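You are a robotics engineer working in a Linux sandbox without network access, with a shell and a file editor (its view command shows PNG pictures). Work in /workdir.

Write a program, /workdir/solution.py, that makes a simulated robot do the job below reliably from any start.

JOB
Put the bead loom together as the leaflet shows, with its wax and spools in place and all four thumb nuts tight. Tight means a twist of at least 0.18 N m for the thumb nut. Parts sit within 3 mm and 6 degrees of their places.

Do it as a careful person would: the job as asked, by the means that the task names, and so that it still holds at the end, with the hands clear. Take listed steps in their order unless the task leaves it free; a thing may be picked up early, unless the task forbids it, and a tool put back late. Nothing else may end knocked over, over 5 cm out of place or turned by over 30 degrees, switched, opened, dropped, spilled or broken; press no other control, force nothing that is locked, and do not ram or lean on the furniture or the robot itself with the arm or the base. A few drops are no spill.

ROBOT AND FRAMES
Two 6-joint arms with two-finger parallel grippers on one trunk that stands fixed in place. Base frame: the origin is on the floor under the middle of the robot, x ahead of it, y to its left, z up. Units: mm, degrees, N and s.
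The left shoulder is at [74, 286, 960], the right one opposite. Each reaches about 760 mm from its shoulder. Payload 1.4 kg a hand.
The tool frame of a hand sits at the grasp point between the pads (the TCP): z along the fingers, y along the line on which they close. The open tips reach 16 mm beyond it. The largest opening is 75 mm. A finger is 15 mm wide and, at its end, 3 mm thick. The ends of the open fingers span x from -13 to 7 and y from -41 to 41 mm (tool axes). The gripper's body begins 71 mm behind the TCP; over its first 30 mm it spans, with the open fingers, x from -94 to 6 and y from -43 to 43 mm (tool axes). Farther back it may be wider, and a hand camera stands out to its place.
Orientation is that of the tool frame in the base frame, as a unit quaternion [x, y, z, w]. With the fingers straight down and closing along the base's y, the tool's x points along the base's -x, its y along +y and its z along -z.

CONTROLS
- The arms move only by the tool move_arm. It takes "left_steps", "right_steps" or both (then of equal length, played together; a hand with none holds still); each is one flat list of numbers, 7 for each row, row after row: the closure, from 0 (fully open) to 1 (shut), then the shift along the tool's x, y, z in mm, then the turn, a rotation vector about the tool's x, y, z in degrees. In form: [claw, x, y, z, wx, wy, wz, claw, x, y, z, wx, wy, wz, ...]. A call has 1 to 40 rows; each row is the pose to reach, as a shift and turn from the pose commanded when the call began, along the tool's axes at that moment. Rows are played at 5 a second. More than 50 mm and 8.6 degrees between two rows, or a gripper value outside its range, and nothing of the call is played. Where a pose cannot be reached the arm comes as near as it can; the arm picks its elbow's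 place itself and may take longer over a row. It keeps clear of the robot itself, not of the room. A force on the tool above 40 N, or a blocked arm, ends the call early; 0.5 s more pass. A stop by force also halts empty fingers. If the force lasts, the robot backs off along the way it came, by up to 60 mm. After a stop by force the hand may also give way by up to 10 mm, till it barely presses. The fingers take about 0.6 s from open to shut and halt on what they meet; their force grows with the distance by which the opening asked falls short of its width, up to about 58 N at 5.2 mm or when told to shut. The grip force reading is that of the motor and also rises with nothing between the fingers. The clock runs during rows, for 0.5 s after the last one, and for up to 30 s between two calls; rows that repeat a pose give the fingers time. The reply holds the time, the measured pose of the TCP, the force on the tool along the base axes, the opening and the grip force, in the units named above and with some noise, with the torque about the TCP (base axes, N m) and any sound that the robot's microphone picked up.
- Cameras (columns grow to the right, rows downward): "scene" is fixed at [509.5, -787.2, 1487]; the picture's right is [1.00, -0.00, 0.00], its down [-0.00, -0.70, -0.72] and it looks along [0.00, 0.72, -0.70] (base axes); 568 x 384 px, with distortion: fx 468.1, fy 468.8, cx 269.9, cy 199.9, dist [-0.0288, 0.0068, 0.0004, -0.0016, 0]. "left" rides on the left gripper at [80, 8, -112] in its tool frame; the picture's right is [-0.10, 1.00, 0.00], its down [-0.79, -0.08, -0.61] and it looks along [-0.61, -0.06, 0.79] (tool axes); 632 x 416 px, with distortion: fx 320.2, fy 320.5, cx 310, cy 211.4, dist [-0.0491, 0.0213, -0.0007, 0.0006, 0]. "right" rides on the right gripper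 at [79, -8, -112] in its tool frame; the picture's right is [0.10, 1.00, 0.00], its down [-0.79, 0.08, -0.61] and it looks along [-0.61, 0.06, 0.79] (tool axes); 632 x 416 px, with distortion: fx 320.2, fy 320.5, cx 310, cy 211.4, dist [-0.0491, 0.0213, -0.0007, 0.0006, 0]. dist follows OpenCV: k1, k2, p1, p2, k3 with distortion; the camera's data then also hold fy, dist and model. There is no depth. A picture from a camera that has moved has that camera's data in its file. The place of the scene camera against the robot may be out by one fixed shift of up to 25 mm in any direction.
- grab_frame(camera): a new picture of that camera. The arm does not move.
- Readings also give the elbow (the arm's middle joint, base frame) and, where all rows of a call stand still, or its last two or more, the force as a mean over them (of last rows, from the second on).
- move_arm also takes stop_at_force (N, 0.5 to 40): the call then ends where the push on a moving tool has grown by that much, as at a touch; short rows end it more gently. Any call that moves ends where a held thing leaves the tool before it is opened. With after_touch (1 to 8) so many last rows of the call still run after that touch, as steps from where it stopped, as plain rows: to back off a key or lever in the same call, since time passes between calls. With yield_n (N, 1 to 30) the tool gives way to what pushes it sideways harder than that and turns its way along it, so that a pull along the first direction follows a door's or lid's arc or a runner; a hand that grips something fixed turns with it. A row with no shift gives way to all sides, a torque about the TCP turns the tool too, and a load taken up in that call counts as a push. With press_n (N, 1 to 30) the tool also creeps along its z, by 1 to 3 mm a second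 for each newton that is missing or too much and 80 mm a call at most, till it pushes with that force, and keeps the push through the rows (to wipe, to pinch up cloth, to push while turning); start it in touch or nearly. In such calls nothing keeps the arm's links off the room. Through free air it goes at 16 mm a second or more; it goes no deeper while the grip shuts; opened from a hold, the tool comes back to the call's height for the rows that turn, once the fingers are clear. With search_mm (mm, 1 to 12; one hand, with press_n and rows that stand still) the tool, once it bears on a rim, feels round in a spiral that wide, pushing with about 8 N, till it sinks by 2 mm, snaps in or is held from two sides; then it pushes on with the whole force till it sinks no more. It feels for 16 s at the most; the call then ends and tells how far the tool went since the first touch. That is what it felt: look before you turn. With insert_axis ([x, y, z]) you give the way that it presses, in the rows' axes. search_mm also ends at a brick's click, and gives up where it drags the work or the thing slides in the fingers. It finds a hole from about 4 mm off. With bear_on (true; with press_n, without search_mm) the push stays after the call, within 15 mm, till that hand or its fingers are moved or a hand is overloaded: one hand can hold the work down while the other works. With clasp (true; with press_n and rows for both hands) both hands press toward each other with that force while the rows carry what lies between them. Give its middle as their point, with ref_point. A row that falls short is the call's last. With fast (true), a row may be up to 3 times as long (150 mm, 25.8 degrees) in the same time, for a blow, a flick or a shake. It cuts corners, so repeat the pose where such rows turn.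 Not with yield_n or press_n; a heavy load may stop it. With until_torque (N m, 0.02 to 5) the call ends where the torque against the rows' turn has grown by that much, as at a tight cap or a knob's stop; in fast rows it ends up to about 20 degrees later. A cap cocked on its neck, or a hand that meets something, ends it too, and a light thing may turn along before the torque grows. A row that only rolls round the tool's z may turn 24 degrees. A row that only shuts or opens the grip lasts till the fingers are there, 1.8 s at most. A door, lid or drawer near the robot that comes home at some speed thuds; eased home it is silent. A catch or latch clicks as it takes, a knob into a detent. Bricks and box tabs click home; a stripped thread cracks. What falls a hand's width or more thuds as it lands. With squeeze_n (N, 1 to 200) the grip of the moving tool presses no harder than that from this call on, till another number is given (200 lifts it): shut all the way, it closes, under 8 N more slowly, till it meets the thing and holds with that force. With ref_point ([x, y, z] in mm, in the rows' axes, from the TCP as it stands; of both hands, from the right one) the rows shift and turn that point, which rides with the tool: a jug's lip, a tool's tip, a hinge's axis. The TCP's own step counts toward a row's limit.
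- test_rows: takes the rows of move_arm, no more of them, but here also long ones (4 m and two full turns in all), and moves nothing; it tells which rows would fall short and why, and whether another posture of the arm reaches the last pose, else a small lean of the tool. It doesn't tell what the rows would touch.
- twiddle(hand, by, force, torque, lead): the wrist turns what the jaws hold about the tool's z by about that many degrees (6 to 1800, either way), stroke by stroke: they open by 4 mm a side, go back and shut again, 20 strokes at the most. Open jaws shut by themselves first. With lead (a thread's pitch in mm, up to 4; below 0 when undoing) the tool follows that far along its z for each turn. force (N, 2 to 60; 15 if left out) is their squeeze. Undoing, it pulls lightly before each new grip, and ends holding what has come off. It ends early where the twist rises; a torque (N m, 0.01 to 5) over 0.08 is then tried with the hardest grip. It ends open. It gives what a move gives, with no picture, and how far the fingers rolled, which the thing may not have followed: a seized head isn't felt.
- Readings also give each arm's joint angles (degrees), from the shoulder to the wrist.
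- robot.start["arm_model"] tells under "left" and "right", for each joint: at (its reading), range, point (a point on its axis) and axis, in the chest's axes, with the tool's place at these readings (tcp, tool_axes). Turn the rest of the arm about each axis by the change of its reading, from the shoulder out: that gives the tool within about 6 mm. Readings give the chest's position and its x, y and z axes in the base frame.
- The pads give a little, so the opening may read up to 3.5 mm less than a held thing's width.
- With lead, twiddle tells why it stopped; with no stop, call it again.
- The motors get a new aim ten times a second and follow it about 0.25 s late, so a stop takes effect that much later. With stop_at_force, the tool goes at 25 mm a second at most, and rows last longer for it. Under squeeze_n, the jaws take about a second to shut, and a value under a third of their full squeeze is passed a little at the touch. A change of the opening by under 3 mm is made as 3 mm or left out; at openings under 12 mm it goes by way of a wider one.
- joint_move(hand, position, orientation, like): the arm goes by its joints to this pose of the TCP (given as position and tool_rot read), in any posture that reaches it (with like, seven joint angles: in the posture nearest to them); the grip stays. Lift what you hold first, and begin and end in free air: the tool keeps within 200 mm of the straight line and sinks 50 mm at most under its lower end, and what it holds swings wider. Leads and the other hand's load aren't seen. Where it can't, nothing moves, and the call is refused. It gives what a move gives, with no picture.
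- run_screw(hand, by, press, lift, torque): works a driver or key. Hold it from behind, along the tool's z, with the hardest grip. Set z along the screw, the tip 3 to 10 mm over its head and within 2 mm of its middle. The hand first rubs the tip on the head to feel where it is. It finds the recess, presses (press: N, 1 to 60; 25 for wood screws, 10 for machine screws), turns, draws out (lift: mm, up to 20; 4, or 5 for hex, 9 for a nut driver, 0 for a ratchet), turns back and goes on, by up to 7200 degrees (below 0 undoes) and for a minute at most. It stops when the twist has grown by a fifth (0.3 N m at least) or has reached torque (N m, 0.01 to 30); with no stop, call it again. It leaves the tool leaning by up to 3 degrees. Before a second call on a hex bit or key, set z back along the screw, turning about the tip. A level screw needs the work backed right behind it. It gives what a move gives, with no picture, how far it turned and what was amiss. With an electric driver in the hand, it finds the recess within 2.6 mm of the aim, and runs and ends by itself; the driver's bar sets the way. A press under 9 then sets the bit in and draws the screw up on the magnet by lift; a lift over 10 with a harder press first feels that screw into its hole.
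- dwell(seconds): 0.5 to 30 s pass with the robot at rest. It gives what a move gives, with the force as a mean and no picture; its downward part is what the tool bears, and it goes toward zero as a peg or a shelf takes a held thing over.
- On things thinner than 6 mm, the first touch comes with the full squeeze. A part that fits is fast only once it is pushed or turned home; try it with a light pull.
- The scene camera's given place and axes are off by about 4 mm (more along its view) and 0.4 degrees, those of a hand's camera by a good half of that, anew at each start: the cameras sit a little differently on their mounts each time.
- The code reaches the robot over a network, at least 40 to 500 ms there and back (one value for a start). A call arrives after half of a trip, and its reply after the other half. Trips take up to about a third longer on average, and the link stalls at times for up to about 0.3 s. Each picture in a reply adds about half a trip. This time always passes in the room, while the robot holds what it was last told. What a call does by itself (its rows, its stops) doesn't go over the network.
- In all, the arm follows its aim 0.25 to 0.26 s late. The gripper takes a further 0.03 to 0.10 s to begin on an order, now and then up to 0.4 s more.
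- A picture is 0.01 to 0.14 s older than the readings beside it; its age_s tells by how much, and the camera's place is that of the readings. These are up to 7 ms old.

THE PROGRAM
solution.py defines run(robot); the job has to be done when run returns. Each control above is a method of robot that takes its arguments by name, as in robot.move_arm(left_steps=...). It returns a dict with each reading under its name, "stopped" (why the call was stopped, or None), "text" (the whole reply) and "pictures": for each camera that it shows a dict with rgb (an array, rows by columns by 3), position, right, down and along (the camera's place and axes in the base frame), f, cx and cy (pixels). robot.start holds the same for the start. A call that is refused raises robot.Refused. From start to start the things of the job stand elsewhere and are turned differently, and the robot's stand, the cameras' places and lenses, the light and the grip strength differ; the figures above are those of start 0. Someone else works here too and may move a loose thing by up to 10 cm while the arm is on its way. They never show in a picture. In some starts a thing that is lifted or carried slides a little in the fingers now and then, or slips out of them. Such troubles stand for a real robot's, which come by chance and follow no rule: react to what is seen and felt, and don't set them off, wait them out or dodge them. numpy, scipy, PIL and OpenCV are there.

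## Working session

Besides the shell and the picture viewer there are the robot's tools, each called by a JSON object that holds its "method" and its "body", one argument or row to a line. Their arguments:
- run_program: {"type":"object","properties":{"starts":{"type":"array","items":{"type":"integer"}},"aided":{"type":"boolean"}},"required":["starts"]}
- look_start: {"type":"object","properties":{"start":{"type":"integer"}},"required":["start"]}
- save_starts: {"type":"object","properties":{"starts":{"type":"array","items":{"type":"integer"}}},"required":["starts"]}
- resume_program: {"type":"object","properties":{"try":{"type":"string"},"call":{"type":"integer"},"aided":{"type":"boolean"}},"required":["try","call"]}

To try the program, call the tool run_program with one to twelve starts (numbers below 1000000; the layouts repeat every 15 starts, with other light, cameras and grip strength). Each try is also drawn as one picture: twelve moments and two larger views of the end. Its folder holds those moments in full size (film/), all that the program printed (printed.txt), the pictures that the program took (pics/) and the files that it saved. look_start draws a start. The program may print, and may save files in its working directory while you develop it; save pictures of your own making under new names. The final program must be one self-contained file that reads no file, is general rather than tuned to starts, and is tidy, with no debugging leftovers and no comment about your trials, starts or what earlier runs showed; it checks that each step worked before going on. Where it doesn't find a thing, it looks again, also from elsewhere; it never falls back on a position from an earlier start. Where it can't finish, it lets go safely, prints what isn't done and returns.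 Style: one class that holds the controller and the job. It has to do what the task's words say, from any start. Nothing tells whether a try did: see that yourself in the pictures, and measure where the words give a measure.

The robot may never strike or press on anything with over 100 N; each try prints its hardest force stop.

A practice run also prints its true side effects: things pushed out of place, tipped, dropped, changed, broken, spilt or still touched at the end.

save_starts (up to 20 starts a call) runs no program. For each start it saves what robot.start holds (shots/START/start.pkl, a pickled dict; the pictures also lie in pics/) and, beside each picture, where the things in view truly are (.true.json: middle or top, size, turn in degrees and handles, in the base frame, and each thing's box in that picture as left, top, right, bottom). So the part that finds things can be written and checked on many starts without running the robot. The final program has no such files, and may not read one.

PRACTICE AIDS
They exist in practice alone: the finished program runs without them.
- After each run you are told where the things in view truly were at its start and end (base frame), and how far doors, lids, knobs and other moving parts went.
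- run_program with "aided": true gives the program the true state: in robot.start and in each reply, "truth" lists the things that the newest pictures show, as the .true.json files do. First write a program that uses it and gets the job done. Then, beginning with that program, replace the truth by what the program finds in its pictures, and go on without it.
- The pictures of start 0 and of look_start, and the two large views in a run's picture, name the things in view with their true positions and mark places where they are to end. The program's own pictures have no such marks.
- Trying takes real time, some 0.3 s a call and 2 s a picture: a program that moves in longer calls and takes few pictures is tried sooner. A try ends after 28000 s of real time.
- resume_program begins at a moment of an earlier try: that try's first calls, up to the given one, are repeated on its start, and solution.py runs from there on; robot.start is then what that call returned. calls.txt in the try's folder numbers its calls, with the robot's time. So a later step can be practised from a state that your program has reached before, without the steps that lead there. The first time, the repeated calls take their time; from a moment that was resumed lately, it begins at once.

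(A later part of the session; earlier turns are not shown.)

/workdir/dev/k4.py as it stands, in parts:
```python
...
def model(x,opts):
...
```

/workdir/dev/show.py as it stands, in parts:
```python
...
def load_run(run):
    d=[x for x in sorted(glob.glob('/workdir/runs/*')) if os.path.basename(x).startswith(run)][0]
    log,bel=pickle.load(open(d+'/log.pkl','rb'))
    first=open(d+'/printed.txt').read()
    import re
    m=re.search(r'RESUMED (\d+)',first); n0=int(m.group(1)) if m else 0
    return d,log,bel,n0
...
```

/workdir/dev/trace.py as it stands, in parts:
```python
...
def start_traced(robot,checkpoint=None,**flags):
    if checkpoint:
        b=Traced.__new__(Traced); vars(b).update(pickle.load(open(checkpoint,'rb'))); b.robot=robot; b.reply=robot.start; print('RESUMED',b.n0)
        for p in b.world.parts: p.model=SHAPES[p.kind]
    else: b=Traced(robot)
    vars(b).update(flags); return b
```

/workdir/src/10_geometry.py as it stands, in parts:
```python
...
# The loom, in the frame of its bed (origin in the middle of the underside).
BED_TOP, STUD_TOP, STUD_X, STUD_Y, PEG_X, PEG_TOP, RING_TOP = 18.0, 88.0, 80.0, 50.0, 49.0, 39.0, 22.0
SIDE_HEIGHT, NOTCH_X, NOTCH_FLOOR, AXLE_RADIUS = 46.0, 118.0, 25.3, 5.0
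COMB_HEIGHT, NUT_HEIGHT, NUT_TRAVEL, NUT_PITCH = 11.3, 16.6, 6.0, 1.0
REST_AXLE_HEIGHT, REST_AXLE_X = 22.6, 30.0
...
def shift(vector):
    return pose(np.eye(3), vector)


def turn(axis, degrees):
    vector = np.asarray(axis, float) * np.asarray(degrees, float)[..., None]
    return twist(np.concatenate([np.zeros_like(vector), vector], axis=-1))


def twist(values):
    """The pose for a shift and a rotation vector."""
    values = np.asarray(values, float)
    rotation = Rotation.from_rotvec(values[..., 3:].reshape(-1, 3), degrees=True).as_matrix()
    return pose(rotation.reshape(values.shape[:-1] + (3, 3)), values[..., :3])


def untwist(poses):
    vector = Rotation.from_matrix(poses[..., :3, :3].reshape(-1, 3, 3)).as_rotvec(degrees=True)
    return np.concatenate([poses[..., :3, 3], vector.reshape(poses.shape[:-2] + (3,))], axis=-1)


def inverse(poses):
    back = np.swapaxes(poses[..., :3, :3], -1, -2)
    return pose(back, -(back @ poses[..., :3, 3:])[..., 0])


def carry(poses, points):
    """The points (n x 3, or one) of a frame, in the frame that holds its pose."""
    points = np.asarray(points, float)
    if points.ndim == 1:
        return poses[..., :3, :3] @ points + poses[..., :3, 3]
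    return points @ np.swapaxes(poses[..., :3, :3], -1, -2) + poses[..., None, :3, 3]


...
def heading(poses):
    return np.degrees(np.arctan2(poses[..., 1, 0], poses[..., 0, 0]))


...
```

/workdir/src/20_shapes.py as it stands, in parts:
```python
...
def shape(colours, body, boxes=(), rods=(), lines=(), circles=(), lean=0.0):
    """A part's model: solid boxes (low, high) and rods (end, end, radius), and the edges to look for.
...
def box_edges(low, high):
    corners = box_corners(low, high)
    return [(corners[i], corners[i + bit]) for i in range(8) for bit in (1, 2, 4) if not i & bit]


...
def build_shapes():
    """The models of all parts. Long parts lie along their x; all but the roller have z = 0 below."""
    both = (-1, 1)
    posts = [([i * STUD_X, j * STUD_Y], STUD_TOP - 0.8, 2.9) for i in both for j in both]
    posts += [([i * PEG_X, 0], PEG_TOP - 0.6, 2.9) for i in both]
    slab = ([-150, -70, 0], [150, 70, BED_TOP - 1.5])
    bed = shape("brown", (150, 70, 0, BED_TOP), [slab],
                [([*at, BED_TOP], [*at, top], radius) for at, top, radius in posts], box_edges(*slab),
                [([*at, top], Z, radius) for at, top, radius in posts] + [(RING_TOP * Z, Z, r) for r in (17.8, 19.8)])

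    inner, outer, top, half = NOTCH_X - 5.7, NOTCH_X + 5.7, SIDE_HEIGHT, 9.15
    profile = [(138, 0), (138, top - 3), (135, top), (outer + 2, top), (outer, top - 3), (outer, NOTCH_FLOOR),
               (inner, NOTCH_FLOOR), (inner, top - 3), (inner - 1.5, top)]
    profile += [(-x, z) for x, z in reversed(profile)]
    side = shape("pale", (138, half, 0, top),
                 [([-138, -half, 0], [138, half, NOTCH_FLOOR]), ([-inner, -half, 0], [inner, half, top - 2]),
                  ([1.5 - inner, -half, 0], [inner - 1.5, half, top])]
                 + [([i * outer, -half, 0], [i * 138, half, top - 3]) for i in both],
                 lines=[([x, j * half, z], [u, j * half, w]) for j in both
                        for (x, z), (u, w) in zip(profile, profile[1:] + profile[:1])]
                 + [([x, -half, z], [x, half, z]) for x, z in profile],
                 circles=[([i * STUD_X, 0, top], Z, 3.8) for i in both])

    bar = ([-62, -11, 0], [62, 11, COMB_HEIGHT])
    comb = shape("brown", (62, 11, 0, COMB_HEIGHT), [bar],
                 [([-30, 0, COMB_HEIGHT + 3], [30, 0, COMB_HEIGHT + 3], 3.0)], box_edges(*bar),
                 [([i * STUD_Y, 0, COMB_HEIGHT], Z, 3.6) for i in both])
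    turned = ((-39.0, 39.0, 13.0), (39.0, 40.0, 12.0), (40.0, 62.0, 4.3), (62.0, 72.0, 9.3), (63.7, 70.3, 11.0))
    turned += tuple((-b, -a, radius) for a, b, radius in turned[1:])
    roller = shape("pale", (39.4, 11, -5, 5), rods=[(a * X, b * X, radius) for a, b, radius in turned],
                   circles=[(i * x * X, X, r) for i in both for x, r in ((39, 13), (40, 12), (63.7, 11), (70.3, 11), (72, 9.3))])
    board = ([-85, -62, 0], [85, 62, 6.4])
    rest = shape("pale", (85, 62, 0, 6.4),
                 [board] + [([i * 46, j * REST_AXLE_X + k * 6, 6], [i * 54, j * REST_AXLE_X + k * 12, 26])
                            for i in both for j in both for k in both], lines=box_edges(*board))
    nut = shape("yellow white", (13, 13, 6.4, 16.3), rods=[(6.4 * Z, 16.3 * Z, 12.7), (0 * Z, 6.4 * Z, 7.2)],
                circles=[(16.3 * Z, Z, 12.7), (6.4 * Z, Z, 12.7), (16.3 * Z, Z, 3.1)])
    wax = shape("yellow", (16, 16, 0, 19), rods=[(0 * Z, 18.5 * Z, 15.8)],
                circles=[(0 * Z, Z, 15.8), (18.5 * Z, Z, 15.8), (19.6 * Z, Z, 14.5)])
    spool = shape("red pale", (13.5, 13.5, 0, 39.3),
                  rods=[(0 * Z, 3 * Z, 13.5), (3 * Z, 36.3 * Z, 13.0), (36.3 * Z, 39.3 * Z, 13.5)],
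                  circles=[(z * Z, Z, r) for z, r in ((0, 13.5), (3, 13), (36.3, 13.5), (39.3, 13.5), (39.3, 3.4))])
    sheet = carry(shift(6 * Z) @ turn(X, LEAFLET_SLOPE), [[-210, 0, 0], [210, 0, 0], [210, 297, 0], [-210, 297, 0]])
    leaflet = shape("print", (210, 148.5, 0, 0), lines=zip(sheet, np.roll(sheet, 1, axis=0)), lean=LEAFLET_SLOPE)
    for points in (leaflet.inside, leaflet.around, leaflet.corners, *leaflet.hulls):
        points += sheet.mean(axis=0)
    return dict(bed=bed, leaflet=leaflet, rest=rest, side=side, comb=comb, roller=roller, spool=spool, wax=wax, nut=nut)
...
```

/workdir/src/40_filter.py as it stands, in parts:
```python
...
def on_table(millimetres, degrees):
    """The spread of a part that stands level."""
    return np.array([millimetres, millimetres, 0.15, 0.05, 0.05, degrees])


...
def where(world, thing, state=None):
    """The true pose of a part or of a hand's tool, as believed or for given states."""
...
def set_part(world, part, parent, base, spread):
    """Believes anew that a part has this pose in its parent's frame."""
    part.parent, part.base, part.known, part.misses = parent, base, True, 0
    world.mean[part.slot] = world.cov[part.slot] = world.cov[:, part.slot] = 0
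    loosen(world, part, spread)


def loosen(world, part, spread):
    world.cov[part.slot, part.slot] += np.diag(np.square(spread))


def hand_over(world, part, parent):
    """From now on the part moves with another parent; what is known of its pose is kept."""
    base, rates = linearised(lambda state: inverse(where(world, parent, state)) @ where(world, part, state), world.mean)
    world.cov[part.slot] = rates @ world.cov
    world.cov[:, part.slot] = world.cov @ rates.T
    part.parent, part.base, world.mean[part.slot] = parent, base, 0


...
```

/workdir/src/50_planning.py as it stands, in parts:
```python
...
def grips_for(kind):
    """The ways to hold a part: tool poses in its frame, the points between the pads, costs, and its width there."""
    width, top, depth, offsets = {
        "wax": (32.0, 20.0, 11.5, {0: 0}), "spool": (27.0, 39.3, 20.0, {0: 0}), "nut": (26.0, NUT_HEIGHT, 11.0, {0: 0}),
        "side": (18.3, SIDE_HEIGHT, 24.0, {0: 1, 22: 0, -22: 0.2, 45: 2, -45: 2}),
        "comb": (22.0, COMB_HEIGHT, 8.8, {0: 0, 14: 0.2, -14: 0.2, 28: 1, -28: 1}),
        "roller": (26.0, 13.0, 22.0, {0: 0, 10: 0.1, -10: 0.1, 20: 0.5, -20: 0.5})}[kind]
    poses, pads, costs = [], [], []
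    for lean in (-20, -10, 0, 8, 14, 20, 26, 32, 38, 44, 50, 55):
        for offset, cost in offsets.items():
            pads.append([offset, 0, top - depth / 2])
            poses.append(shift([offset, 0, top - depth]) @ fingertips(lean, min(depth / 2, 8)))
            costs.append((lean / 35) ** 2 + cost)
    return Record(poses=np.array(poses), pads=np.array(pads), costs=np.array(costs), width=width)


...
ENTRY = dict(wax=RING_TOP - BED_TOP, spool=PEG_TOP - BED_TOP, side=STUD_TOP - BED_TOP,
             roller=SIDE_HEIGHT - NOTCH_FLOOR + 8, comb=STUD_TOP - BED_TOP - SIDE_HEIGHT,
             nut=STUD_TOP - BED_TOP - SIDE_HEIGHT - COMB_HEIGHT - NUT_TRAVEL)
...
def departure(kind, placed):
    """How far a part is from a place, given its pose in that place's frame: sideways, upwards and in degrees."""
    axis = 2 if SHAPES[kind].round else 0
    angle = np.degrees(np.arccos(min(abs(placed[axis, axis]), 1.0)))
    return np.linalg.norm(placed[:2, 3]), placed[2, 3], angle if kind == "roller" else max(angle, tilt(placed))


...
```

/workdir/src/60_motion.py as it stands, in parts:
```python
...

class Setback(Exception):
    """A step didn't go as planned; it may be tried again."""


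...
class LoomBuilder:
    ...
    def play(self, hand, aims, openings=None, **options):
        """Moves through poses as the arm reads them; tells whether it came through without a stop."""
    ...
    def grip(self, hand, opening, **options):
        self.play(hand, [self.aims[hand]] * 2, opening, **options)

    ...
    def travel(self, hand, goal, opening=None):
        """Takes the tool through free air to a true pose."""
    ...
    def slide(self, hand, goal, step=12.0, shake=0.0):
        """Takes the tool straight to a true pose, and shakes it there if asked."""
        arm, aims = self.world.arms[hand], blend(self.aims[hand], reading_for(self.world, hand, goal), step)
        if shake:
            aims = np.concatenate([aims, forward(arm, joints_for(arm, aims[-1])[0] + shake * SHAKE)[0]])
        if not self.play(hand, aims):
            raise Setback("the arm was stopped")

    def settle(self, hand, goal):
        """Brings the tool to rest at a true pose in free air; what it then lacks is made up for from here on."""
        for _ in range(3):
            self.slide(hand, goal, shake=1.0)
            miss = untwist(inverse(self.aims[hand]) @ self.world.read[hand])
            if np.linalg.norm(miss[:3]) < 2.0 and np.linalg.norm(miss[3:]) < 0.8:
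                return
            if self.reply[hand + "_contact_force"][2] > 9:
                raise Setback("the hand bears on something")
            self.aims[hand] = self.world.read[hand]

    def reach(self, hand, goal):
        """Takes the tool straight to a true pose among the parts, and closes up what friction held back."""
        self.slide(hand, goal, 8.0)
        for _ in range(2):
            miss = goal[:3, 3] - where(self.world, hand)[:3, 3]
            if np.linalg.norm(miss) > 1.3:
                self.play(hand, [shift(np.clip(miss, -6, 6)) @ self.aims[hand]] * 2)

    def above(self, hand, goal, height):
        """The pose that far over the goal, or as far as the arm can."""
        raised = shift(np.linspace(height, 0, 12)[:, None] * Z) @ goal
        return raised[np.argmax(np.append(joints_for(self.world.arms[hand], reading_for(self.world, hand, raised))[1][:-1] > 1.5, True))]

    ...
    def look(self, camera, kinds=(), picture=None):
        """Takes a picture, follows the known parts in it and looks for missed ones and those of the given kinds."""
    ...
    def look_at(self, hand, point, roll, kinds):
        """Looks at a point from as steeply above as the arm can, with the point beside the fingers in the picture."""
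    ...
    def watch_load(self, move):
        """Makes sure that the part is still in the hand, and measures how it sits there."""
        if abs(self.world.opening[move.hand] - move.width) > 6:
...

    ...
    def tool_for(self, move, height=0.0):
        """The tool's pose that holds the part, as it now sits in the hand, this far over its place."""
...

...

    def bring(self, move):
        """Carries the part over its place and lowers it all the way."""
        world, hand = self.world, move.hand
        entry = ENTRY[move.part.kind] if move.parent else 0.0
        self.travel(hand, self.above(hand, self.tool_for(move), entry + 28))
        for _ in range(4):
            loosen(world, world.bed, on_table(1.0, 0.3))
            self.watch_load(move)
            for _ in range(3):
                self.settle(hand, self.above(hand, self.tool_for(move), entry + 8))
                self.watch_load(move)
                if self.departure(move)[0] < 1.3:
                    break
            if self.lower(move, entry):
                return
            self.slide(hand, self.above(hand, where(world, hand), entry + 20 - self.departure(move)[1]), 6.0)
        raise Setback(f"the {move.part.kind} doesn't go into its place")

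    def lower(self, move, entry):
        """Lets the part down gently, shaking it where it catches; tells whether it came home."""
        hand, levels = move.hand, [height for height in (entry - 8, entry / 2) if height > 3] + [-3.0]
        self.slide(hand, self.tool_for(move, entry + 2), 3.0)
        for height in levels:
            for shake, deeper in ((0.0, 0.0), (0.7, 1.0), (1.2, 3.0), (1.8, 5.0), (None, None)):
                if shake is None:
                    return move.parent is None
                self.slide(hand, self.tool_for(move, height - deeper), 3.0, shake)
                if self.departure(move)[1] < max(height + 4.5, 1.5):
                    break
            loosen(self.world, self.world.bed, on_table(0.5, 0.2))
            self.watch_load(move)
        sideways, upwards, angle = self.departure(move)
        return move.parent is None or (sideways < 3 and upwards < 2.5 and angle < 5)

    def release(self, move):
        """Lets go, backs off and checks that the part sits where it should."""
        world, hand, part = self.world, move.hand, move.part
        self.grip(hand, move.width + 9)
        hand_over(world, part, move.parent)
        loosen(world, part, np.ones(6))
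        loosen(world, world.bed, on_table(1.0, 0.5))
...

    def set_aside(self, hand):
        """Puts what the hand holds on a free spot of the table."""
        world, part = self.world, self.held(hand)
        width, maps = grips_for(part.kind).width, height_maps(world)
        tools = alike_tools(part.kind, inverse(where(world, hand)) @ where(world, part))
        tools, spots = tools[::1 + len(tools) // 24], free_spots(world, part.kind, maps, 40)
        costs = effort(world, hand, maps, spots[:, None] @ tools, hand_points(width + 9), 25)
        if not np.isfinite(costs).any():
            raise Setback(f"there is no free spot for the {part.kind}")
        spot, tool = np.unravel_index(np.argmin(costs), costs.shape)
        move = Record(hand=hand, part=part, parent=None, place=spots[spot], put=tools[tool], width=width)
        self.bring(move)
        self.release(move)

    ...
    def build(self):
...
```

View /workdir/v/a.png

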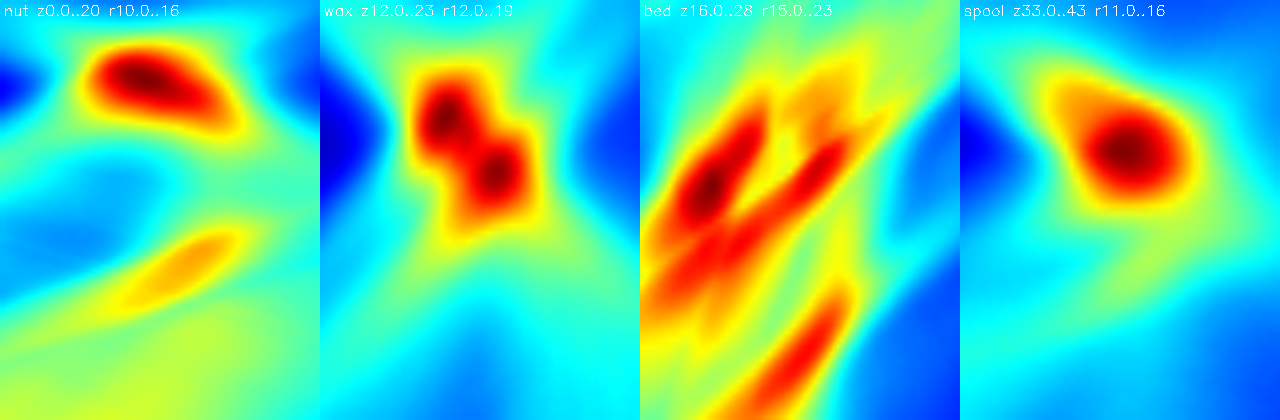

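```bash
cd /workdir && cat > dev/ed.py <<'EOF'
def sub(f,a,b):
    f='/workdir/'+f; s=open(f).read(); assert s.count(a)==1,(f,a,s.count(a)); open(f,'w').write(s.replace(a,b))
def between(f,a,b,new):
    f='/workdir/'+f; s=open(f).read(); i=s.index(a); j=s.index(b,i+1); open(f,'w').write(s[:i]+new+s[j:])
G,S,M,F,P,O,T='src/10_geometry.py','src/20_shapes.py','src/30_matching.py','src/40_filter.py','src/50_planning.py','src/60_motion.py','dev/trace.py'
EOF
cd dev && python3 - <<'EOF'
from ed import *
sub(G,"49.0, 39.0, 22.0","49.0, 39.0, 24.0")
sub(G,"= 11.3, 16.6, 6.0, 1.0","= 12.0, 16.6, 6.0, 1.0")
sub(S,"[(RING_TOP * Z, Z, r) for r in (17.8, 19.8)]","[((RING_TOP - 0.8) * Z, Z, r) for r in (17.1, 19.4)]")
between(S,"    bar = ([-62","    turned = ",'''    top = COMB_HEIGHT - 0.7
    bar = ([-62, -11, 0], [62, 11, top])
    comb = shape("brown", (62, 11, 0, top), [bar], [([-30, 0, top + 3], [30, 0, top + 3], 3.0)], box_edges(*bar),
                 [([i * STUD_Y, 0, top], Z, 3.6) for i in both])
''')
between(S,"    nut = shape(","    wax = ",'''    nut = shape("yellow white", (13, 13, 6.4, 16.3),
                rods=[(0 * Z, 7.4 * Z, 7.2), (7.4 * Z, 15.3 * Z, 13.4), (15.3 * Z, 16.2 * Z, 12.6)],
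                circles=[(z * Z, Z, r) for z, r in ((7.4, 13.4), (15.3, 13.5), (16.2, 12.6), (16.2, 3.1))])
''')
sub(P,'''"wax": (32.0, 20.0, 11.5, {0: 0}), "spool": (27.0, 39.3, 20.0, {0: 0}), "nut": (26.0,''','''"wax": (32.0, 20.0, 11.0, {0: 0}), "spool": (27.0, 39.3, 20.0, {0: 0}), "nut": (27.0,''')
sub(P,'"comb": (22.0, COMB_HEIGHT, 8.8,','"comb": (22.0, COMB_HEIGHT, 9.3,')
between(O,"    def settle(self","    def above(self",'''    def settle(self, hand, goal):
        """Brings the tool to rest at a true pose in free air; what it then lacks is made up for from here on."""
        for _ in range(3):
            self.slide(hand, goal, shake=1.0)
            miss = untwist(inverse(self.aims[hand]) @ self.world.read[hand])
            if np.linalg.norm(miss[:3]) > 4 and self.reply[hand + "_contact_force"][2] > 5:
                raise Setback("the hand bears on something")
            self.aims[hand] = self.aims[hand] @ twist(0.7 * miss)
            if np.linalg.norm(miss[:3]) < 3.5 and np.linalg.norm(miss[3:]) < 1.2:
                return

    def reach(self, hand, goal):
        """Takes the tool straight to a true pose among the parts, and closes up what friction held back."""
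        self.slide(hand, goal, 8.0)
        for allowed in (1.3, 2.5):
            miss = goal[:3, 3] - where(self.world, hand)[:3, 3]
            if np.linalg.norm(miss) > allowed:
                self.play(hand, shift(np.clip(0.85 * miss, -6, 6)) @ self.aims[hand])

''')
between(O,"    def bring(self","    def set_aside(self",'''    def bring(self, move):
        """Carries the part over its place and lowers it all the way."""
        world, hand = self.world, move.hand
        entry = ENTRY[move.part.kind] if move.parent else 0.0
        self.travel(hand, self.above(hand, self.tool_for(move), entry + 28))
        for _ in range(3):
            loosen(world, world.bed, on_table(1.0, 0.3))
            self.watch_load(move)
            for _ in range(3):
                self.settle(hand, self.above(hand, self.tool_for(move), entry + 10))
                self.watch_load(move)
                if self.departure(move)[0] < 2.5:
                    break
            if self.lower(move, entry) or move.parent is None:
                return
            self.slide(hand, self.above(hand, where(world, hand), entry + 20 - self.departure(move)[1]), 6.0)
        raise Setback(f"the {move.part.kind} doesn't go into its place")

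    def lower(self, move, entry):
        """Lets the part down under a light push, steering and shaking it in; tells whether it came home."""
        world, trim, lowest, stalls = self.world, np.zeros(3), np.inf, 0
        while stalls < len(WANDER) - 1:
            miss = (where(world, move.part) - where(world, move.parent) @ move.place)[:3, 3]
            height, aside = miss[2], miss * [1, 1, 0]
            lowest, stalls = (height, 0) if height < lowest - 1.5 else (lowest, stalls + 1)
            if height < 1.2 or (stalls > 1 and height < np.clip(entry / 2, 3, 4)):
                return True
            entered = height < entry - 3
            if not entered or (stalls and np.linalg.norm(aside) > 1.5):
                trim = np.clip(trim + 0.7 * (WANDER[stalls] - aside), -6, 6)
            level = max(height - (15 if entered else 7.5 + stalls / 3), -4.5 - stalls)
            self.slide(move.hand, shift(trim) @ self.tool_for(move, level), 3.5, 0.8 + stalls / 12 if stalls else 0.0)
            if stalls % 2:
                loosen(world, world.bed, on_table(0.5, 0.2))
                self.watch_load(move)
        return False

    def release(self, move):
        """Lets go, backs off and checks that the part sits where it should."""
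        world, hand, part = self.world, move.hand, move.part
        self.grip(hand, move.width + 9)
        hand_over(world, part, move.parent)
        loosen(world, part, [1, 1, 1, 2, 2, 1])
        loosen(world, world.bed, on_table(1.0, 0.5))
        self.slide(hand, self.above(hand, where(world, hand), max(part.model.body[3], 14.0) + 25), 12.0)
        self.look(hand)
        if move.parent is None:
            return
        for roll in (0, 60, -60):
            sideways, upwards, angle = self.departure(move)
            if part.seen and sideways < 3 and upwards < 3 and angle < 6:
                set_part(world, part, world.bed, move.place, [0.8, 0.8, 0.4, 0.2, 0.2, 0.2])
                return
            loosen(world, part, [1.5, 1.5, 1.5, 3, 3, 2])
            with suppress(Setback):
                self.look_at(hand, where(world, part)[:3, 3], roll, [])
        hand_over(world, part, None)
        raise Setback(f"the {part.kind} doesn't sit in its place")

''')
sub(O,'''

class Setback''','''# Where to try next, time after time, when a part doesn't find its way in.
WANDER = np.array([[0, 0, 0]] * 3 + [carry(turn(Z, 137.5 * n), (1.2 + 0.15 * n) * X) for n in range(7)])


class Setback''')
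EOF
cd .. && dev/build.sh dev/trace.py dev/full.py && cat > dev/resume.py <<'EOF'
def main(robot): start_traced(robot,'/workdir/runs/015_start5/ck_376.pkl').build()
EOF
dev/build.sh dev/trace.py dev/resume.py
```

```text
built
built
```

{"method": "resume_program", "body": {
  "try": "015_start5",
  "call": 376,
  "aided": true
}}

```text
start 5: the program ran to its end; ended at 1551 s after 565 calls; force stops 0; side effects: none; picture: runs/018_start5/film.png
truly, at the start (base frame, mm): loom bed middle [470.0, -133.0, 784.0], turned -102.0 degrees; thread wax middle [609.0, -461.0, 750.0], turned -80.0 degrees; warp spool middle [348.0, -485.0, 760.0], turned 162.0 degrees; loom side middle [617.0, -28.0, 763.0], turned -87.0 degrees; warp roller middle [469.0, 175.0, 763.0], turned -87.0 degrees; comb bar middle [401.0, -360.0, 749.0], turned 109.0 degrees; warp spool middle [534.0, -549.0, 760.0], turned 95.0 degrees; loom side middle [655.0, -377.0, 763.0], turned 16.0 degrees; warp roller middle [472.0, 115.0, 763.0], turned -87.0 degrees; comb bar middle [425.0, -574.0, 749.0], turned -85.0 degrees; thumb nut middle [299.0, -40.0, 748.0], turned 18.0 degrees; thumb nut middle [308.0, -311.0, 748.0], turned -92.0 degrees; thumb nut middle [328.0, -423.0, 748.0], turned 82.0 degrees; thumb nut middle [316.0, -134.0, 748.0], turned 73.0 degrees; roller rest middle [470.0, 146.0, 753.0], turned -87.0 degrees
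truly, at the end (base frame, mm): loom bed middle [470.0, -131.0, 784.0], turned -103.0 degrees; thread wax middle [470.0, -131.0, 768.0], turned -24.0 degrees; warp spool middle [460.0, -179.0, 778.0], turned -145.0 degrees; loom side middle [519.0, -143.0, 781.0], turned -102.0 degrees; warp roller middle [495.0, -17.0, 789.0], turned -103.0 degrees; comb bar middle [453.0, -210.0, 813.0], turned 78.0 degrees; warp spool middle [481.0, -84.0, 778.0], turned 163.0 degrees; loom side middle [421.0, -121.0, 781.0], turned 78.0 degrees; warp roller middle [446.0, -248.0, 789.0], turned -103.0 degrees; comb bar middle [489.0, -52.0, 813.0], turned -103.0 degrees; thumb nut middle [536.0, -64.0, 824.0], turned -47.0 degrees; thumb nut middle [404.0, -199.0, 824.0], turned -12.0 degrees; thumb nut middle [502.0, -220.0, 824.0], turned 129.0 degrees; thumb nut middle [439.0, -42.0, 824.0], turned 72.0 degrees
28.0], 61.0, 0) [([470.0, -132.0, 784.0], -103.0, 0)]
[868 1436s]     stroke right rows 12 free True T [0.23, -0.24, 0.12] F [-15.3, -9.6, -3.3] w 25.5 z 820.3 ([537.0, -65.0, 827.0], -83.0, 0) [([470.0, -132.0, 784.0], -103.0, 0)]
[876 1448s]     stroke right rows 12 free True T [0.24, -0.16, 0.0] F [0.8, 0.9, -3.1] w 26.0 z 820.0 ([537.0, -65.0, 827.0], 133.0, 0) [([470.0, -132.0, 784.0], -103.0, 0)]
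[883 1460s]     stroke right rows 12 free True T [0.09, -0.13, 0.1] F [-13.1, -8.6, -2.9] w 25.2 z 819.6 ([536.0, -64.0, 827.0], -5.0, 0) [([470.0, -132.0, 784.0], -103.0, 0)]
[891 1472s]     stroke right rows 12 free True T [0.05, -0.04, 0.12] F [-13.6, -8.4, -0.7] w 24.8 z 819.3 ([536.0, -64.0, 826.0], -145.0, 0) [([470.0, -132.0, 784.0], -103.0, 0)]
[899 1484s]     stroke right rows 12 free True T [0.18, -0.34, 0.08] F [-15.8, -10.9, -0.5] w 25.8 z 819.0 ([537.0, -64.0, 826.0], 71.0, 0) [([470.0, -132.0, 784.0], -103.0, 0)]
[906 1496s]     stroke right rows 12 free True T [0.19, -0.25, 0.1] F [-13.9, -10.5, -2.7] w 25.8 z 818.5 ([537.0, -64.0, 825.0], -71.0, 0) [([470.0, -132.0, 784.0], -103.0, 0)]
[913 1507s]     stroke right rows 12 free True T [0.38, -0.26, 0.09] F [-15.7, -12.1, -2.8] w 25.2 z 818.1 ([537.0, -64.0, 825.0], 147.0, 0) [([470.0, -132.0, 784.0], -103.0, 0)]
[920 1518s]     stroke right rows 12 free True T [0.16, -0.2, 0.16] F [-13.2, -10.4, -3.9] w 25.2 z 817.7 ([537.0, -64.0, 825.0], 2.0, 0) [([470.0, -132.0, 784.0], -103.0, 0)]
      [551] move_arm stopped in row 6 (right hand): the torque grew by the amount asked; the commanded pose is now the measured one ['stopped in row 6 (right hand): the torque grew by the amount asked; the commanded pose is now the measured one']
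[927 1528s]     stroke right rows 12 free False T [-0.01, 0.14, -0.09] F [-1.5, 0.1, 0.1] w 25.5 z 817.3 ([537.0, -64.0, 824.0], -53.0, 0) [([470.0, -132.0, 784.0], -103.0, 0)]
      [560] move_arm stopped in row 3 (right hand): the torque grew by the amount asked; the commanded pose is now the measured one ['stopped in row 3 (right hand): the torque grew by the amount asked; the commanded pose is now the measured one']
[936 1539s]     stroke right rows 18 free False T [0.15, -0.29, -0.12] F [-13.8, -4.3, -0.6] w 25.5 z 817.2 ([536.0, -64.0, 824.0], -47.0, 0) [([470.0, -131.0, 784.0], -103.0, 0)]
[939 1544s]   tightened True ([536.0, -64.0, 824.0], -47.0, 0) bed [([470.0, -131.0, 784.0], -103.0, 0)]
[939 1544s] CHECKPOINT nut
The loom is assembled.
real time 2068 cpu 66
```

```bash
cd /workdir; grep -v "    load\|CHECK\|move_arm stopped" runs/018_start5/printed.txt | cut -c1-170 | head -75; grep "released\|tightened\|Setback\|False" runs/018_start5/printed.txt | cut -c1-170
```

```text
RESUMED 376
[376 0s] TAKE nut right cost 1.1 lean 0 grip [-3.  0. 22.] askew  at [ 318. -128.  740.] -> seat [-80. -50.] true ([316.0, -134.0, 748.0], 73.0, 0)
[382 652s]   reached bed69 res76 sid61 com80 rol50 nut67 nut70 err [1.  0.5 1. ]
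[385 656s]   taken, width 26.0 ([315.0, -135.0, 790.0], 73.0, 0)
[390 665s]       down shake 0.0 [-0.7  0.3 12.5] a0.3 F [0.3, 0.0, 0.1] ([440.0, -44.0, 844.0], 91.0, 1)
[391 666s]       down shake 0.0 [ 0.  -0.   6.7] a0.3 F [0.3, 0.0, -0.1] ([439.0, -45.0, 838.0], 91.0, 1)
[392 667s]       down shake 0.0 [0.6 0.9 3.7] a0.3 F [-0.3, 1.3, 1.2] ([440.0, -45.0, 835.0], 91.0, 1)
[393 668s]       down shake 0.0 [-0.1  0.3  3.7] a0.3 F [0.6, 0.3, 3.3] ([440.0, -45.0, 835.0], 91.0, 1)
[394 670s]       down shake 0.8833333333333334 [-0.3 -1.  -1. ] a0.3 F [1.4, 1.7, 1.4] ([438.0, -44.0, 830.0], 91.0, 0)
[398 674s]   released bed77 res81 sid74 sid59 com65 rol58 spo60 nut72 nut69 ([438.0, -44.0, 830.0], 92.0, 0) bed [([470.0, -133.0, 784.0], -103.0, 0)]
[398 674s] TIGHTEN ([438.0, -44.0, 830.0], 92.0, 0)
[408 690s]     stroke right rows 20 free True T [-0.09, 0.03, 0.01] F [11.1, 5.5, 0.2] w 25.8 z 822.0 ([439.0, -44.0, 830.0], -149.0, 0) [([470.0, -133.0, 784.0], -103.0,
[417 704s]     stroke right rows 20 free True T [-0.07, -0.02, 0.08] F [4.8, 1.8, 1.3] w 25.5 z 821.6 ([439.0, -44.0, 829.0], -30.0, 0) [([470.0, -133.0, 784.0], -103.0, 
[426 719s]     stroke right rows 20 free True T [-0.1, 0.08, 0.13] F [6.6, 3.2, 1.3] w 25.5 z 820.9 ([439.0, -44.0, 828.0], 87.0, 0) [([470.0, -133.0, 784.0], -103.0, 0)]
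[435 734s]     stroke right rows 20 free True T [-0.29, 0.17, 0.09] F [11.0, 5.9, 0.9] w 25.5 z 820.3 ([439.0, -44.0, 828.0], -155.0, 0) [([470.0, -133.0, 784.0], -103.0,
[444 749s]     stroke right rows 20 free True T [-0.22, -0.12, 0.1] F [6.9, 4.7, 1.1] w 25.2 z 819.7 ([439.0, -44.0, 827.0], -35.0, 0) [([470.0, -133.0, 784.0], -103.0, 0
[453 765s]     stroke right rows 20 free True T [-0.09, -0.2, 0.12] F [1.4, 0.4, 0.8] w 25.2 z 819.1 ([439.0, -44.0, 826.0], 85.0, 0) [([470.0, -133.0, 784.0], -103.0, 0)
[462 780s]     stroke right rows 20 free True T [-0.19, 0.29, 0.13] F [8.4, 5.4, 1.5] w 25.5 z 818.4 ([439.0, -44.0, 826.0], -156.0, 0) [([470.0, -133.0, 784.0], -103.0, 
[471 795s]     stroke right rows 20 free True T [-0.23, -0.04, 0.15] F [10.7, 7.5, 0.5] w 25.2 z 817.7 ([439.0, -44.0, 825.0], -36.0, 0) [([470.0, -133.0, 784.0], -103.0,
[480 810s]     stroke right rows 20 free True T [-0.12, -0.19, 0.22] F [5.7, 2.4, 0.2] w 25.2 z 817.0 ([439.0, -44.0, 824.0], 84.0, 0) [([470.0, -133.0, 784.0], -103.0, 0
[488 820s]     stroke right rows 20 free False T [0.07, -0.03, -0.19] F [4.3, 5.2, 1.1] w 25.2 z 816.3 ([439.0, -43.0, 824.0], 72.0, 0) [([470.0, -133.0, 784.0], -103.0, 
[491 826s]       settled in 2 F [-1.6, -1.6, 2.5]
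[497 832s]     stroke right rows 30 free False T [0.16, -0.09, -0.13] F [4.7, 6.2, 1.2] w 25.2 z 816.3 ([439.0, -43.0, 824.0], 71.0, 0) [([470.0, -132.0, 784.0], -103.0, 
[500 837s]   tightened True ([439.0, -43.0, 824.0], 71.0, 0) bed [([470.0, -132.0, 784.0], -103.0, 0)]
[500 837s] TAKE nut right cost 1.1 lean 0 grip [-3.  0. 22.] askew  at [ 331. -419.  740.] -> seat [80. 50.] true ([328.0, -423.0, 748.0], 82.0, 0)
[506 848s]   reached nut74 nut70 nut68 err [0.3 1.2 0.1]
[509 851s]   taken, width 25.5 ([327.0, -423.0, 792.0], 82.0, 0)
[514 861s]       down shake 0.0 [-0.5  0.5  9.9] a0.3 F [0.8, -0.3, 0.9] ([502.0, -219.0, 840.0], 147.0, 1)
[515 862s]       down shake 0.0 [-0.5  1.1  6.4] a0.5 F [0.4, -1.2, 1.3] ([503.0, -219.0, 837.0], 147.0, 1)
[516 863s]       down shake 0.0 [-1.4  1.1  6.6] a0.5 F [9.7, 1.1, 3.1] ([503.0, -219.0, 837.0], 147.0, 1)
[517 865s]       down shake 0.8833333333333334 [-0.2  1.   5.8] a0.9 F [1.3, 0.1, 2.0] ([503.0, -219.0, 837.0], 147.0, 1)
[519 868s]       down shake 0.9666666666666667 [0.1 0.6 6.8] a1.1 F [0.0, 0.4, 2.9] ([502.0, -219.0, 837.0], 148.0, 1)
[520 871s]       down shake 1.05 [-0.3  0.5  6.6] a0.9 F [-1.0, 0.7, 4.0] ([502.0, -219.0, 837.0], 148.0, 1)
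[522 874s]       down shake 1.1333333333333333 [0.3 0.4 7. ] a1.3 F [-3.5, -0.7, 1.9] ([502.0, -219.0, 837.0], 148.0, 1)
[523 876s]       down shake 1.2166666666666668 [0.6 0.7 7.1] a1.1 F [2.4, 0.6, 2.7] ([502.0, -219.0, 837.0], 147.0, 1)
[525 879s]       down shake 1.3 [-0.3 -0.1  7. ] a1.0 F [-3.8, -0.5, 2.7] ([502.0, -219.0, 837.0], 147.0, 1)
[526 882s]       down shake 1.3833333333333333 [ 0.  -0.1  6.8] a1.6 F [-1.5, 0.1, 5.5] ([502.0, -219.0, 837.0], 148.0, 2)
[528 885s]       down shake 1.4666666666666668 [0.4 0.6 7.4] a1.3 F [-1.9, 0.0, 3.2] ([502.0, -219.0, 837.0], 148.0, 2)
[529 887s]       down shake 1.55 [0.3 0.6 7.1] a1.6 F [-0.1, 0.3, 4.5] ([502.0, -219.0, 837.0], 148.0, 2)
[530 887s]   LOWER FAILED
[535 895s]       down shake 0.0 [ 0.8 -1.1  9.9] a0.2 F [1.9, -0.2, 0.5] ([500.0, -218.0, 840.0], 147.0, 1)
[536 896s]       down shake 0.0 [ 0.9 -1.1  6.8] a0.1 F [0.7, 0.0, 1.8] ([500.0, -218.0, 837.0], 147.0, 1)
[537 897s]       down shake 0.0 [ 0.9 -1.1  6.4] a0.1 F [-3.2, -0.4, 2.0] ([500.0, -218.0, 837.0], 147.0, 1)
[538 900s]       down shake 0.8833333333333334 [ 1.  -0.5  6.3] a0.4 F [1.8, 0.9, 3.4] ([501.0, -218.0, 837.0], 147.0, 1)
        align 0.49 -> 0.63 [ 1.7 -0.1  0.7  0.1 -0.1 -0. ] 628
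[540 903s]       down shake 0.9666666666666667 [-0.  -1.1  7.3] a0.3 F [-0.1, 0.1, 4.2] ([501.0, -218.0, 837.0], 147.0, 1)
[541 905s]       down shake 1.05 [0.2 1.3 7.4] a0.6 F [-0.2, 0.3, 3.0] ([503.0, -219.0, 837.0], 147.0, 1)
[543 909s]       down shake 1.1333333333333333 [0.2 1.1 7.7] a0.2 F [1.9, 0.6, 4.1] ([503.0, -219.0, 837.0], 147.0, 1)
[544 911s]       down shake 1.2166666666666668 [0.3 0.9 7.7] a0.5 F [-3.2, -1.3, 2.4] ([503.0, -219.0, 837.0], 147.0, 2)
[546 914s]       down shake 1.3 [0.4 1.4 7.7] a0.5 F [-0.7, -0.3, 3.2] ([503.0, -219.0, 837.0], 147.0, 1)
[547 917s]       down shake 1.3833333333333333 [-0.1  0.9  7.7] a0.8 F [-0.3, 0.5, 3.2] ([503.0, -219.0, 837.0], 147.0, 2)
[549 920s]       down shake 1.4666666666666668 [0.4 1.  7.8] a0.8 F [3.4, 0.7, 4.0] ([503.0, -219.0, 837.0], 147.0, 1)
[550 922s]       down shake 1.55 [-0.3  0.6  7.6] a1.2 F [-0.8, -0.8, 3.4] ([503.0, -219.0, 837.0], 147.0, 2)
[551 922s]   LOWER FAILED
[556 931s]       down shake 0.0 [ 0.2 -1.1  9.4] a0.1 F [1.3, 0.6, 0.7] ([501.0, -219.0, 838.0], 147.0, 2)
[557 932s]       down shake 0.0 [-0.2  0.6  7.2] a0.3 F [-3.6, -0.6, 2.5] ([502.0, -219.0, 837.0], 147.0, 2)
[558 933s]       down shake 0.0 [-0.6  0.5  7.3] a0.4 F [0.8, -0.8, 4.1] ([502.0, -219.0, 837.0], 147.0, 2)
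[559 935s]       down shake 0.8833333333333334 [0.6 0.9 7.2] a0.7 F [1.2, 1.1, 2.9] ([503.0, -219.0, 837.0], 147.0, 2)
[561 938s]       down shake 0.9666666666666667 [0.5 0.8 7.6] a0.7 F [0.1, 0.4, 1.9] ([503.0, -219.0, 837.0], 147.0, 2)
[562 941s]       down shake 1.05 [0.5 0.7 7.6] a0.8 F [1.8, 0.7, 3.1] ([502.0, -219.0, 837.0], 147.0, 2)
[564 944s]       down shake 1.1333333333333333 [0.3 0.5 7.8] a1.1 F [0.2, 0.3, 4.0] ([502.0, -219.0, 837.0], 147.0, 2)
[565 946s]       down shake 1.2166666666666668 [0.5 0.1 7.9] a1.2 F [2.9, 0.9, 3.4] ([502.0, -219.0, 837.0], 147.0, 2)
[567 950s]       down shake 1.3 [ 1.8 -0.8  2.2] a1.2 F [-4.2, -1.6, 0.5] ([501.0, -221.0, 830.0], 147.0, 0)
[568 951s]       down shake 0.0 [ 2.1 -0.2  2. ] a1.1 F [3.0, 0.8, 1.3] ([501.0, -221.0, 830.0], 147.0, 0)
[569 953s]       down shake 0.8833333333333334 [ 1.6 -0.5  1.6] a1.5 F [-1.5, -1.2, 1.0] ([501.0, -221.0, 830.0], 147.0, 0)
[573 957s]   released bed70 sid61 sid55 com63 com68 rol66 spo61 spo68 wax62 nut64 nut63 ([501.0, -221.0, 830.0], 147.0, 0) bed [([470.0, -132.0, 784.0], -103.0, 0)]
[573 957s] TIGHTEN ([501.0, -221.0, 830.0], 147.0, 0)
[582 973s]     stroke right rows 20 free True T [-0.15, -0.07, 0.08] F [-3.0, -1.5, 1.3] w 25.2 z 822.9 ([501.0, -221.0, 830.0], -92.0, 0) [([470.0, -132.0, 784.0], -103.
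[590 987s]     stroke right rows 20 free True T [-0.15, 0.05, -0.02] F [2.4, 0.6, 1.0] w 25.2 z 822.3 ([501.0, -221.0, 829.0], 29.0, 0) [([470.0, -132.0, 784.0], -103.0, 
[599 1002s]     stroke right rows 20 free True T [0.04, 0.19, 0.02] F [11.5, 0.2, -1.0] w 25.2 z 821.5 ([501.0, -222.0, 828.0], 149.0, 0) [([470.0, -132.0, 784.0], -103.0
[608 1018s]     stroke right rows 20 free True T [-0.12, 0.01, 0.07] F [0.1, -1.5, 0.6] w 25.2 z 820.8 ([501.0, -222.0, 828.0], -91.0, 0) [([470.0, -132.0, 784.0], -103.0
[617 1032s]     stroke right rows 20 free True T [-0.2, -0.14, 0.15] F [-0.2, 0.0, 0.3] w 25.2 z 820.1 ([501.0, -221.0, 827.0], 29.0, 0) [([470.0, -132.0, 784.0], -103.0,
[625 1046s]     stroke right rows 20 free True T [-0.09, 0.15, 0.14] F [4.5, -1.2, 4.5] w 25.2 z 819.5 ([501.0, -221.0, 826.0], 150.0, 0) [([470.0, -132.0, 784.0], -103.0
[634 1061s]     stroke right rows 20 free True T [-0.1, -0.37, 0.09] F [-0.4, -0.8, -0.1] w 25.2 z 818.9 ([501.0, -222.0, 826.0], -90.0, 0) [([470.0, -132.0, 784.0], -103
[643 1077s]     stroke right rows 20 free True T [-0.06, -0.29, 0.08] F [-5.2, -1.2, -0.1] w 25.2 z 818.4 ([501.0, -221.0, 825.0], 30.0, 0) [([470.0, -132.0, 784.0], -103
[398 674s]   released bed77 res81 sid74 sid59 com65 rol58 spo60 nut72 nut69 ([438.0, -44.0, 830.0], 92.0, 0) bed [([470.0, -133.0, 784.0], -103.0, 0)]
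[488 820s]     stroke right rows 20 free False T [0.07, -0.03, -0.19] F [4.3, 5.2, 1.1] w 25.2 z 816.3 ([439.0, -43.0, 824.0], 72.0, 0) [([470.0, -133.0, 784.0], -103.0, 
[497 832s]     stroke right rows 30 free False T [0.16, -0.09, -0.13] F [4.7, 6.2, 1.2] w 25.2 z 816.3 ([439.0, -43.0, 824.0], 71.0, 0) [([470.0, -132.0, 784.0], -103.0, 
[500 837s]   tightened True ([439.0, -43.0, 824.0], 71.0, 0) bed [([470.0, -132.0, 784.0], -103.0, 0)]
[573 957s]   released bed70 sid61 sid55 com63 com68 rol66 spo61 spo68 wax62 nut64 nut63 ([501.0, -221.0, 830.0], 147.0, 0) bed [([470.0, -132.0, 784.0], -103.0, 0)]
[660 1102s]     stroke right rows 20 free False T [0.15, 0.26, -0.08] F [1.5, 0.4, 1.6] w 25.2 z 817.2 ([501.0, -222.0, 824.0], 129.0, 0) [([470.0, -132.0, 784.0], -103.0
[668 1112s]     stroke right rows 30 free False T [0.16, -0.05, -0.05] F [1.7, 1.1, 0.5] w 25.8 z 817.3 ([501.0, -221.0, 824.0], 129.0, 0) [([470.0, -132.0, 784.0], -103.
[671 1117s]   tightened True ([501.0, -221.0, 824.0], 129.0, 0) bed [([470.0, -132.0, 784.0], -103.0, 0)]
[690 1148s]   released bed74 res80 sid61 sid73 com73 com58 rol64 rol67 spo62 spo64 wax62 nut70 nut73 ([404.0, -199.0, 830.0], 9.0, 0) bed [([470.0, -132.0, 784.0], -103.0
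[777 1291s]     stroke right rows 20 free False T [0.1, 0.18, -0.12] F [2.2, 1.5, 1.4] w 25.2 z 816.5 ([404.0, -199.0, 824.0], -13.0, 0) [([470.0, -132.0, 784.0], -103.0,
[785 1301s]     stroke right rows 30 free False T [0.12, 0.01, -0.11] F [2.1, 1.8, 1.0] w 25.0 z 816.5 ([404.0, -199.0, 824.0], -13.0, 0) [([470.0, -132.0, 784.0], -103.0
[788 1306s]   tightened True ([404.0, -199.0, 824.0], -13.0, 0) bed [([470.0, -132.0, 784.0], -103.0, 0)]
[810 1339s]   released res81 sid41! sid66 com53 rol62 spo84 nut62 nut71 ([537.0, -65.0, 830.0], -39.0, 0) bed [([470.0, -132.0, 784.0], -103.0, 0)]
[927 1528s]     stroke right rows 12 free False T [-0.01, 0.14, -0.09] F [-1.5, 0.1, 0.1] w 25.5 z 817.3 ([537.0, -64.0, 824.0], -53.0, 0) [([470.0, -132.0, 784.0], -103.
[936 1539s]     stroke right rows 18 free False T [0.15, -0.29, -0.12] F [-13.8, -4.3, -0.6] w 25.5 z 817.2 ([536.0, -64.0, 824.0], -47.0, 0) [([470.0, -131.0, 784.0], -1
[939 1544s]   tightened True ([536.0, -64.0, 824.0], -47.0, 0) bed [([470.0, -131.0, 784.0], -103.0, 0)]
```

```bash
cd /workdir/dev && python3 show.py 018 511,513,518,573 2 130,0,470,270 && python3 - <<'EOF'
from show import *
d,log,bel,n0=load_run('018')
for i in (511,513,518,521,573,577):
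    i=min(bel,key=lambda j:abs(j-(i-n0))); c,C,parts=bel[i]; B=[p[1] for p in parts if p[0]=='bed'][0]
    print(i+n0,'cam',(inverse(B)@C)[:3,3].round(1),[(p[0],(inverse(B)@p[1])[:3,3].round(1).tolist(),round(float(heading(inverse(B)@p[1])),1),p[3] and round(float(p[3]),2)) for p in parts if p[3] and p[0] in('nut','comb','side','bed')])
EOF
```

```text
511 cam [156.9  93.7 250. ] [('bed', [0.0, 0.0, 0.0], 0.0, 0.68), ('side', [0.2, -50.4, 17.8], 0.0, 0.5), ('side', [0.5, 50.6, 17.3], -0.0, 0.54), ('comb', [-81.1, 0.7, 63.8], 90.0, 0.65), ('comb', [82.7, 0.7, 64.1], 90.0, 0.69), ('nut', [211.9, -120.6, -0.6], 102.1, 0.69), ('nut', [82.5, 52.8, 120.6], -156.2, 0.7)]
513 cam [155.1  91.6 225.9] [('bed', [0.0, 0.0, 0.0], -0.0, 0.69), ('side', [0.2, -50.4, 17.8], 0.0, 0.45), ('side', [0.5, 50.6, 17.3], -0.0, 0.49), ('comb', [82.8, 0.9, 64.2], 90.0, 0.71), ('nut', [211.9, -120.6, -0.6], 102.1, 0.65), ('nut', [80.8, 49.4, 97.2], -155.9, 0.64)]
518 cam [154.1  90.3 218. ] [('bed', [0.0, 0.0, 0.0], 0.0, 0.71), ('side', [0.2, -50.4, 17.8], 0.0, 0.42), ('side', [0.5, 50.6, 17.3], -0.0, 0.5), ('comb', [82.9, 1.0, 64.4], 90.0, 0.7), ('nut', [79.4, 51.0, 88.9], -156.0, 0.69)]
521 cam [154.   90.  218.2] [('bed', [0.0, 0.0, 0.0], -0.0, 0.71), ('side', [0.3, -50.4, 17.8], 0.0, 0.44), ('side', [0.5, 50.6, 17.3], -0.0, 0.49), ('comb', [82.9, 1.0, 64.4], 90.0, 0.7), ('nut', [79.7, 50.7, 89.1], -155.7, 0.68)]
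573 cam [154.4  88.1 246.8] [('bed', [0.0, 0.0, 0.0], 0.0, 0.7), ('side', [2.5, -50.2, 18.0], -0.2, 0.61), ('side', [0.5, 50.6, 17.3], -0.0, 0.55), ('comb', [-81.1, 0.7, 63.8], 90.0, 0.63), ('comb', [82.8, 1.2, 64.9], 90.1, 0.68), ('nut', [212.1, -120.6, 0.4], 102.0, 0.64), ('nut', [80.5, 49.6, 80.3], -156.0, 0.63)]
577 cam [120.9 121.9 229.8] [('bed', [0.0, 0.0, 0.0], -0.0, 0.48), ('side', [1.3, -49.6, 17.8], 0.1, 0.69), ('side', [1.0, 50.7, 17.4], 0.1, 0.64), ('comb', [-81.1, 0.8, 63.9], 90.0, 0.71), ('comb', [81.6, 1.5, 64.8], 90.2, 0.66), ('nut', [211.6, -119.1, -0.5], 102.4, 0.74), ('nut', [80.3, 50.1, 82.3], -0.0, 0.65)]
```

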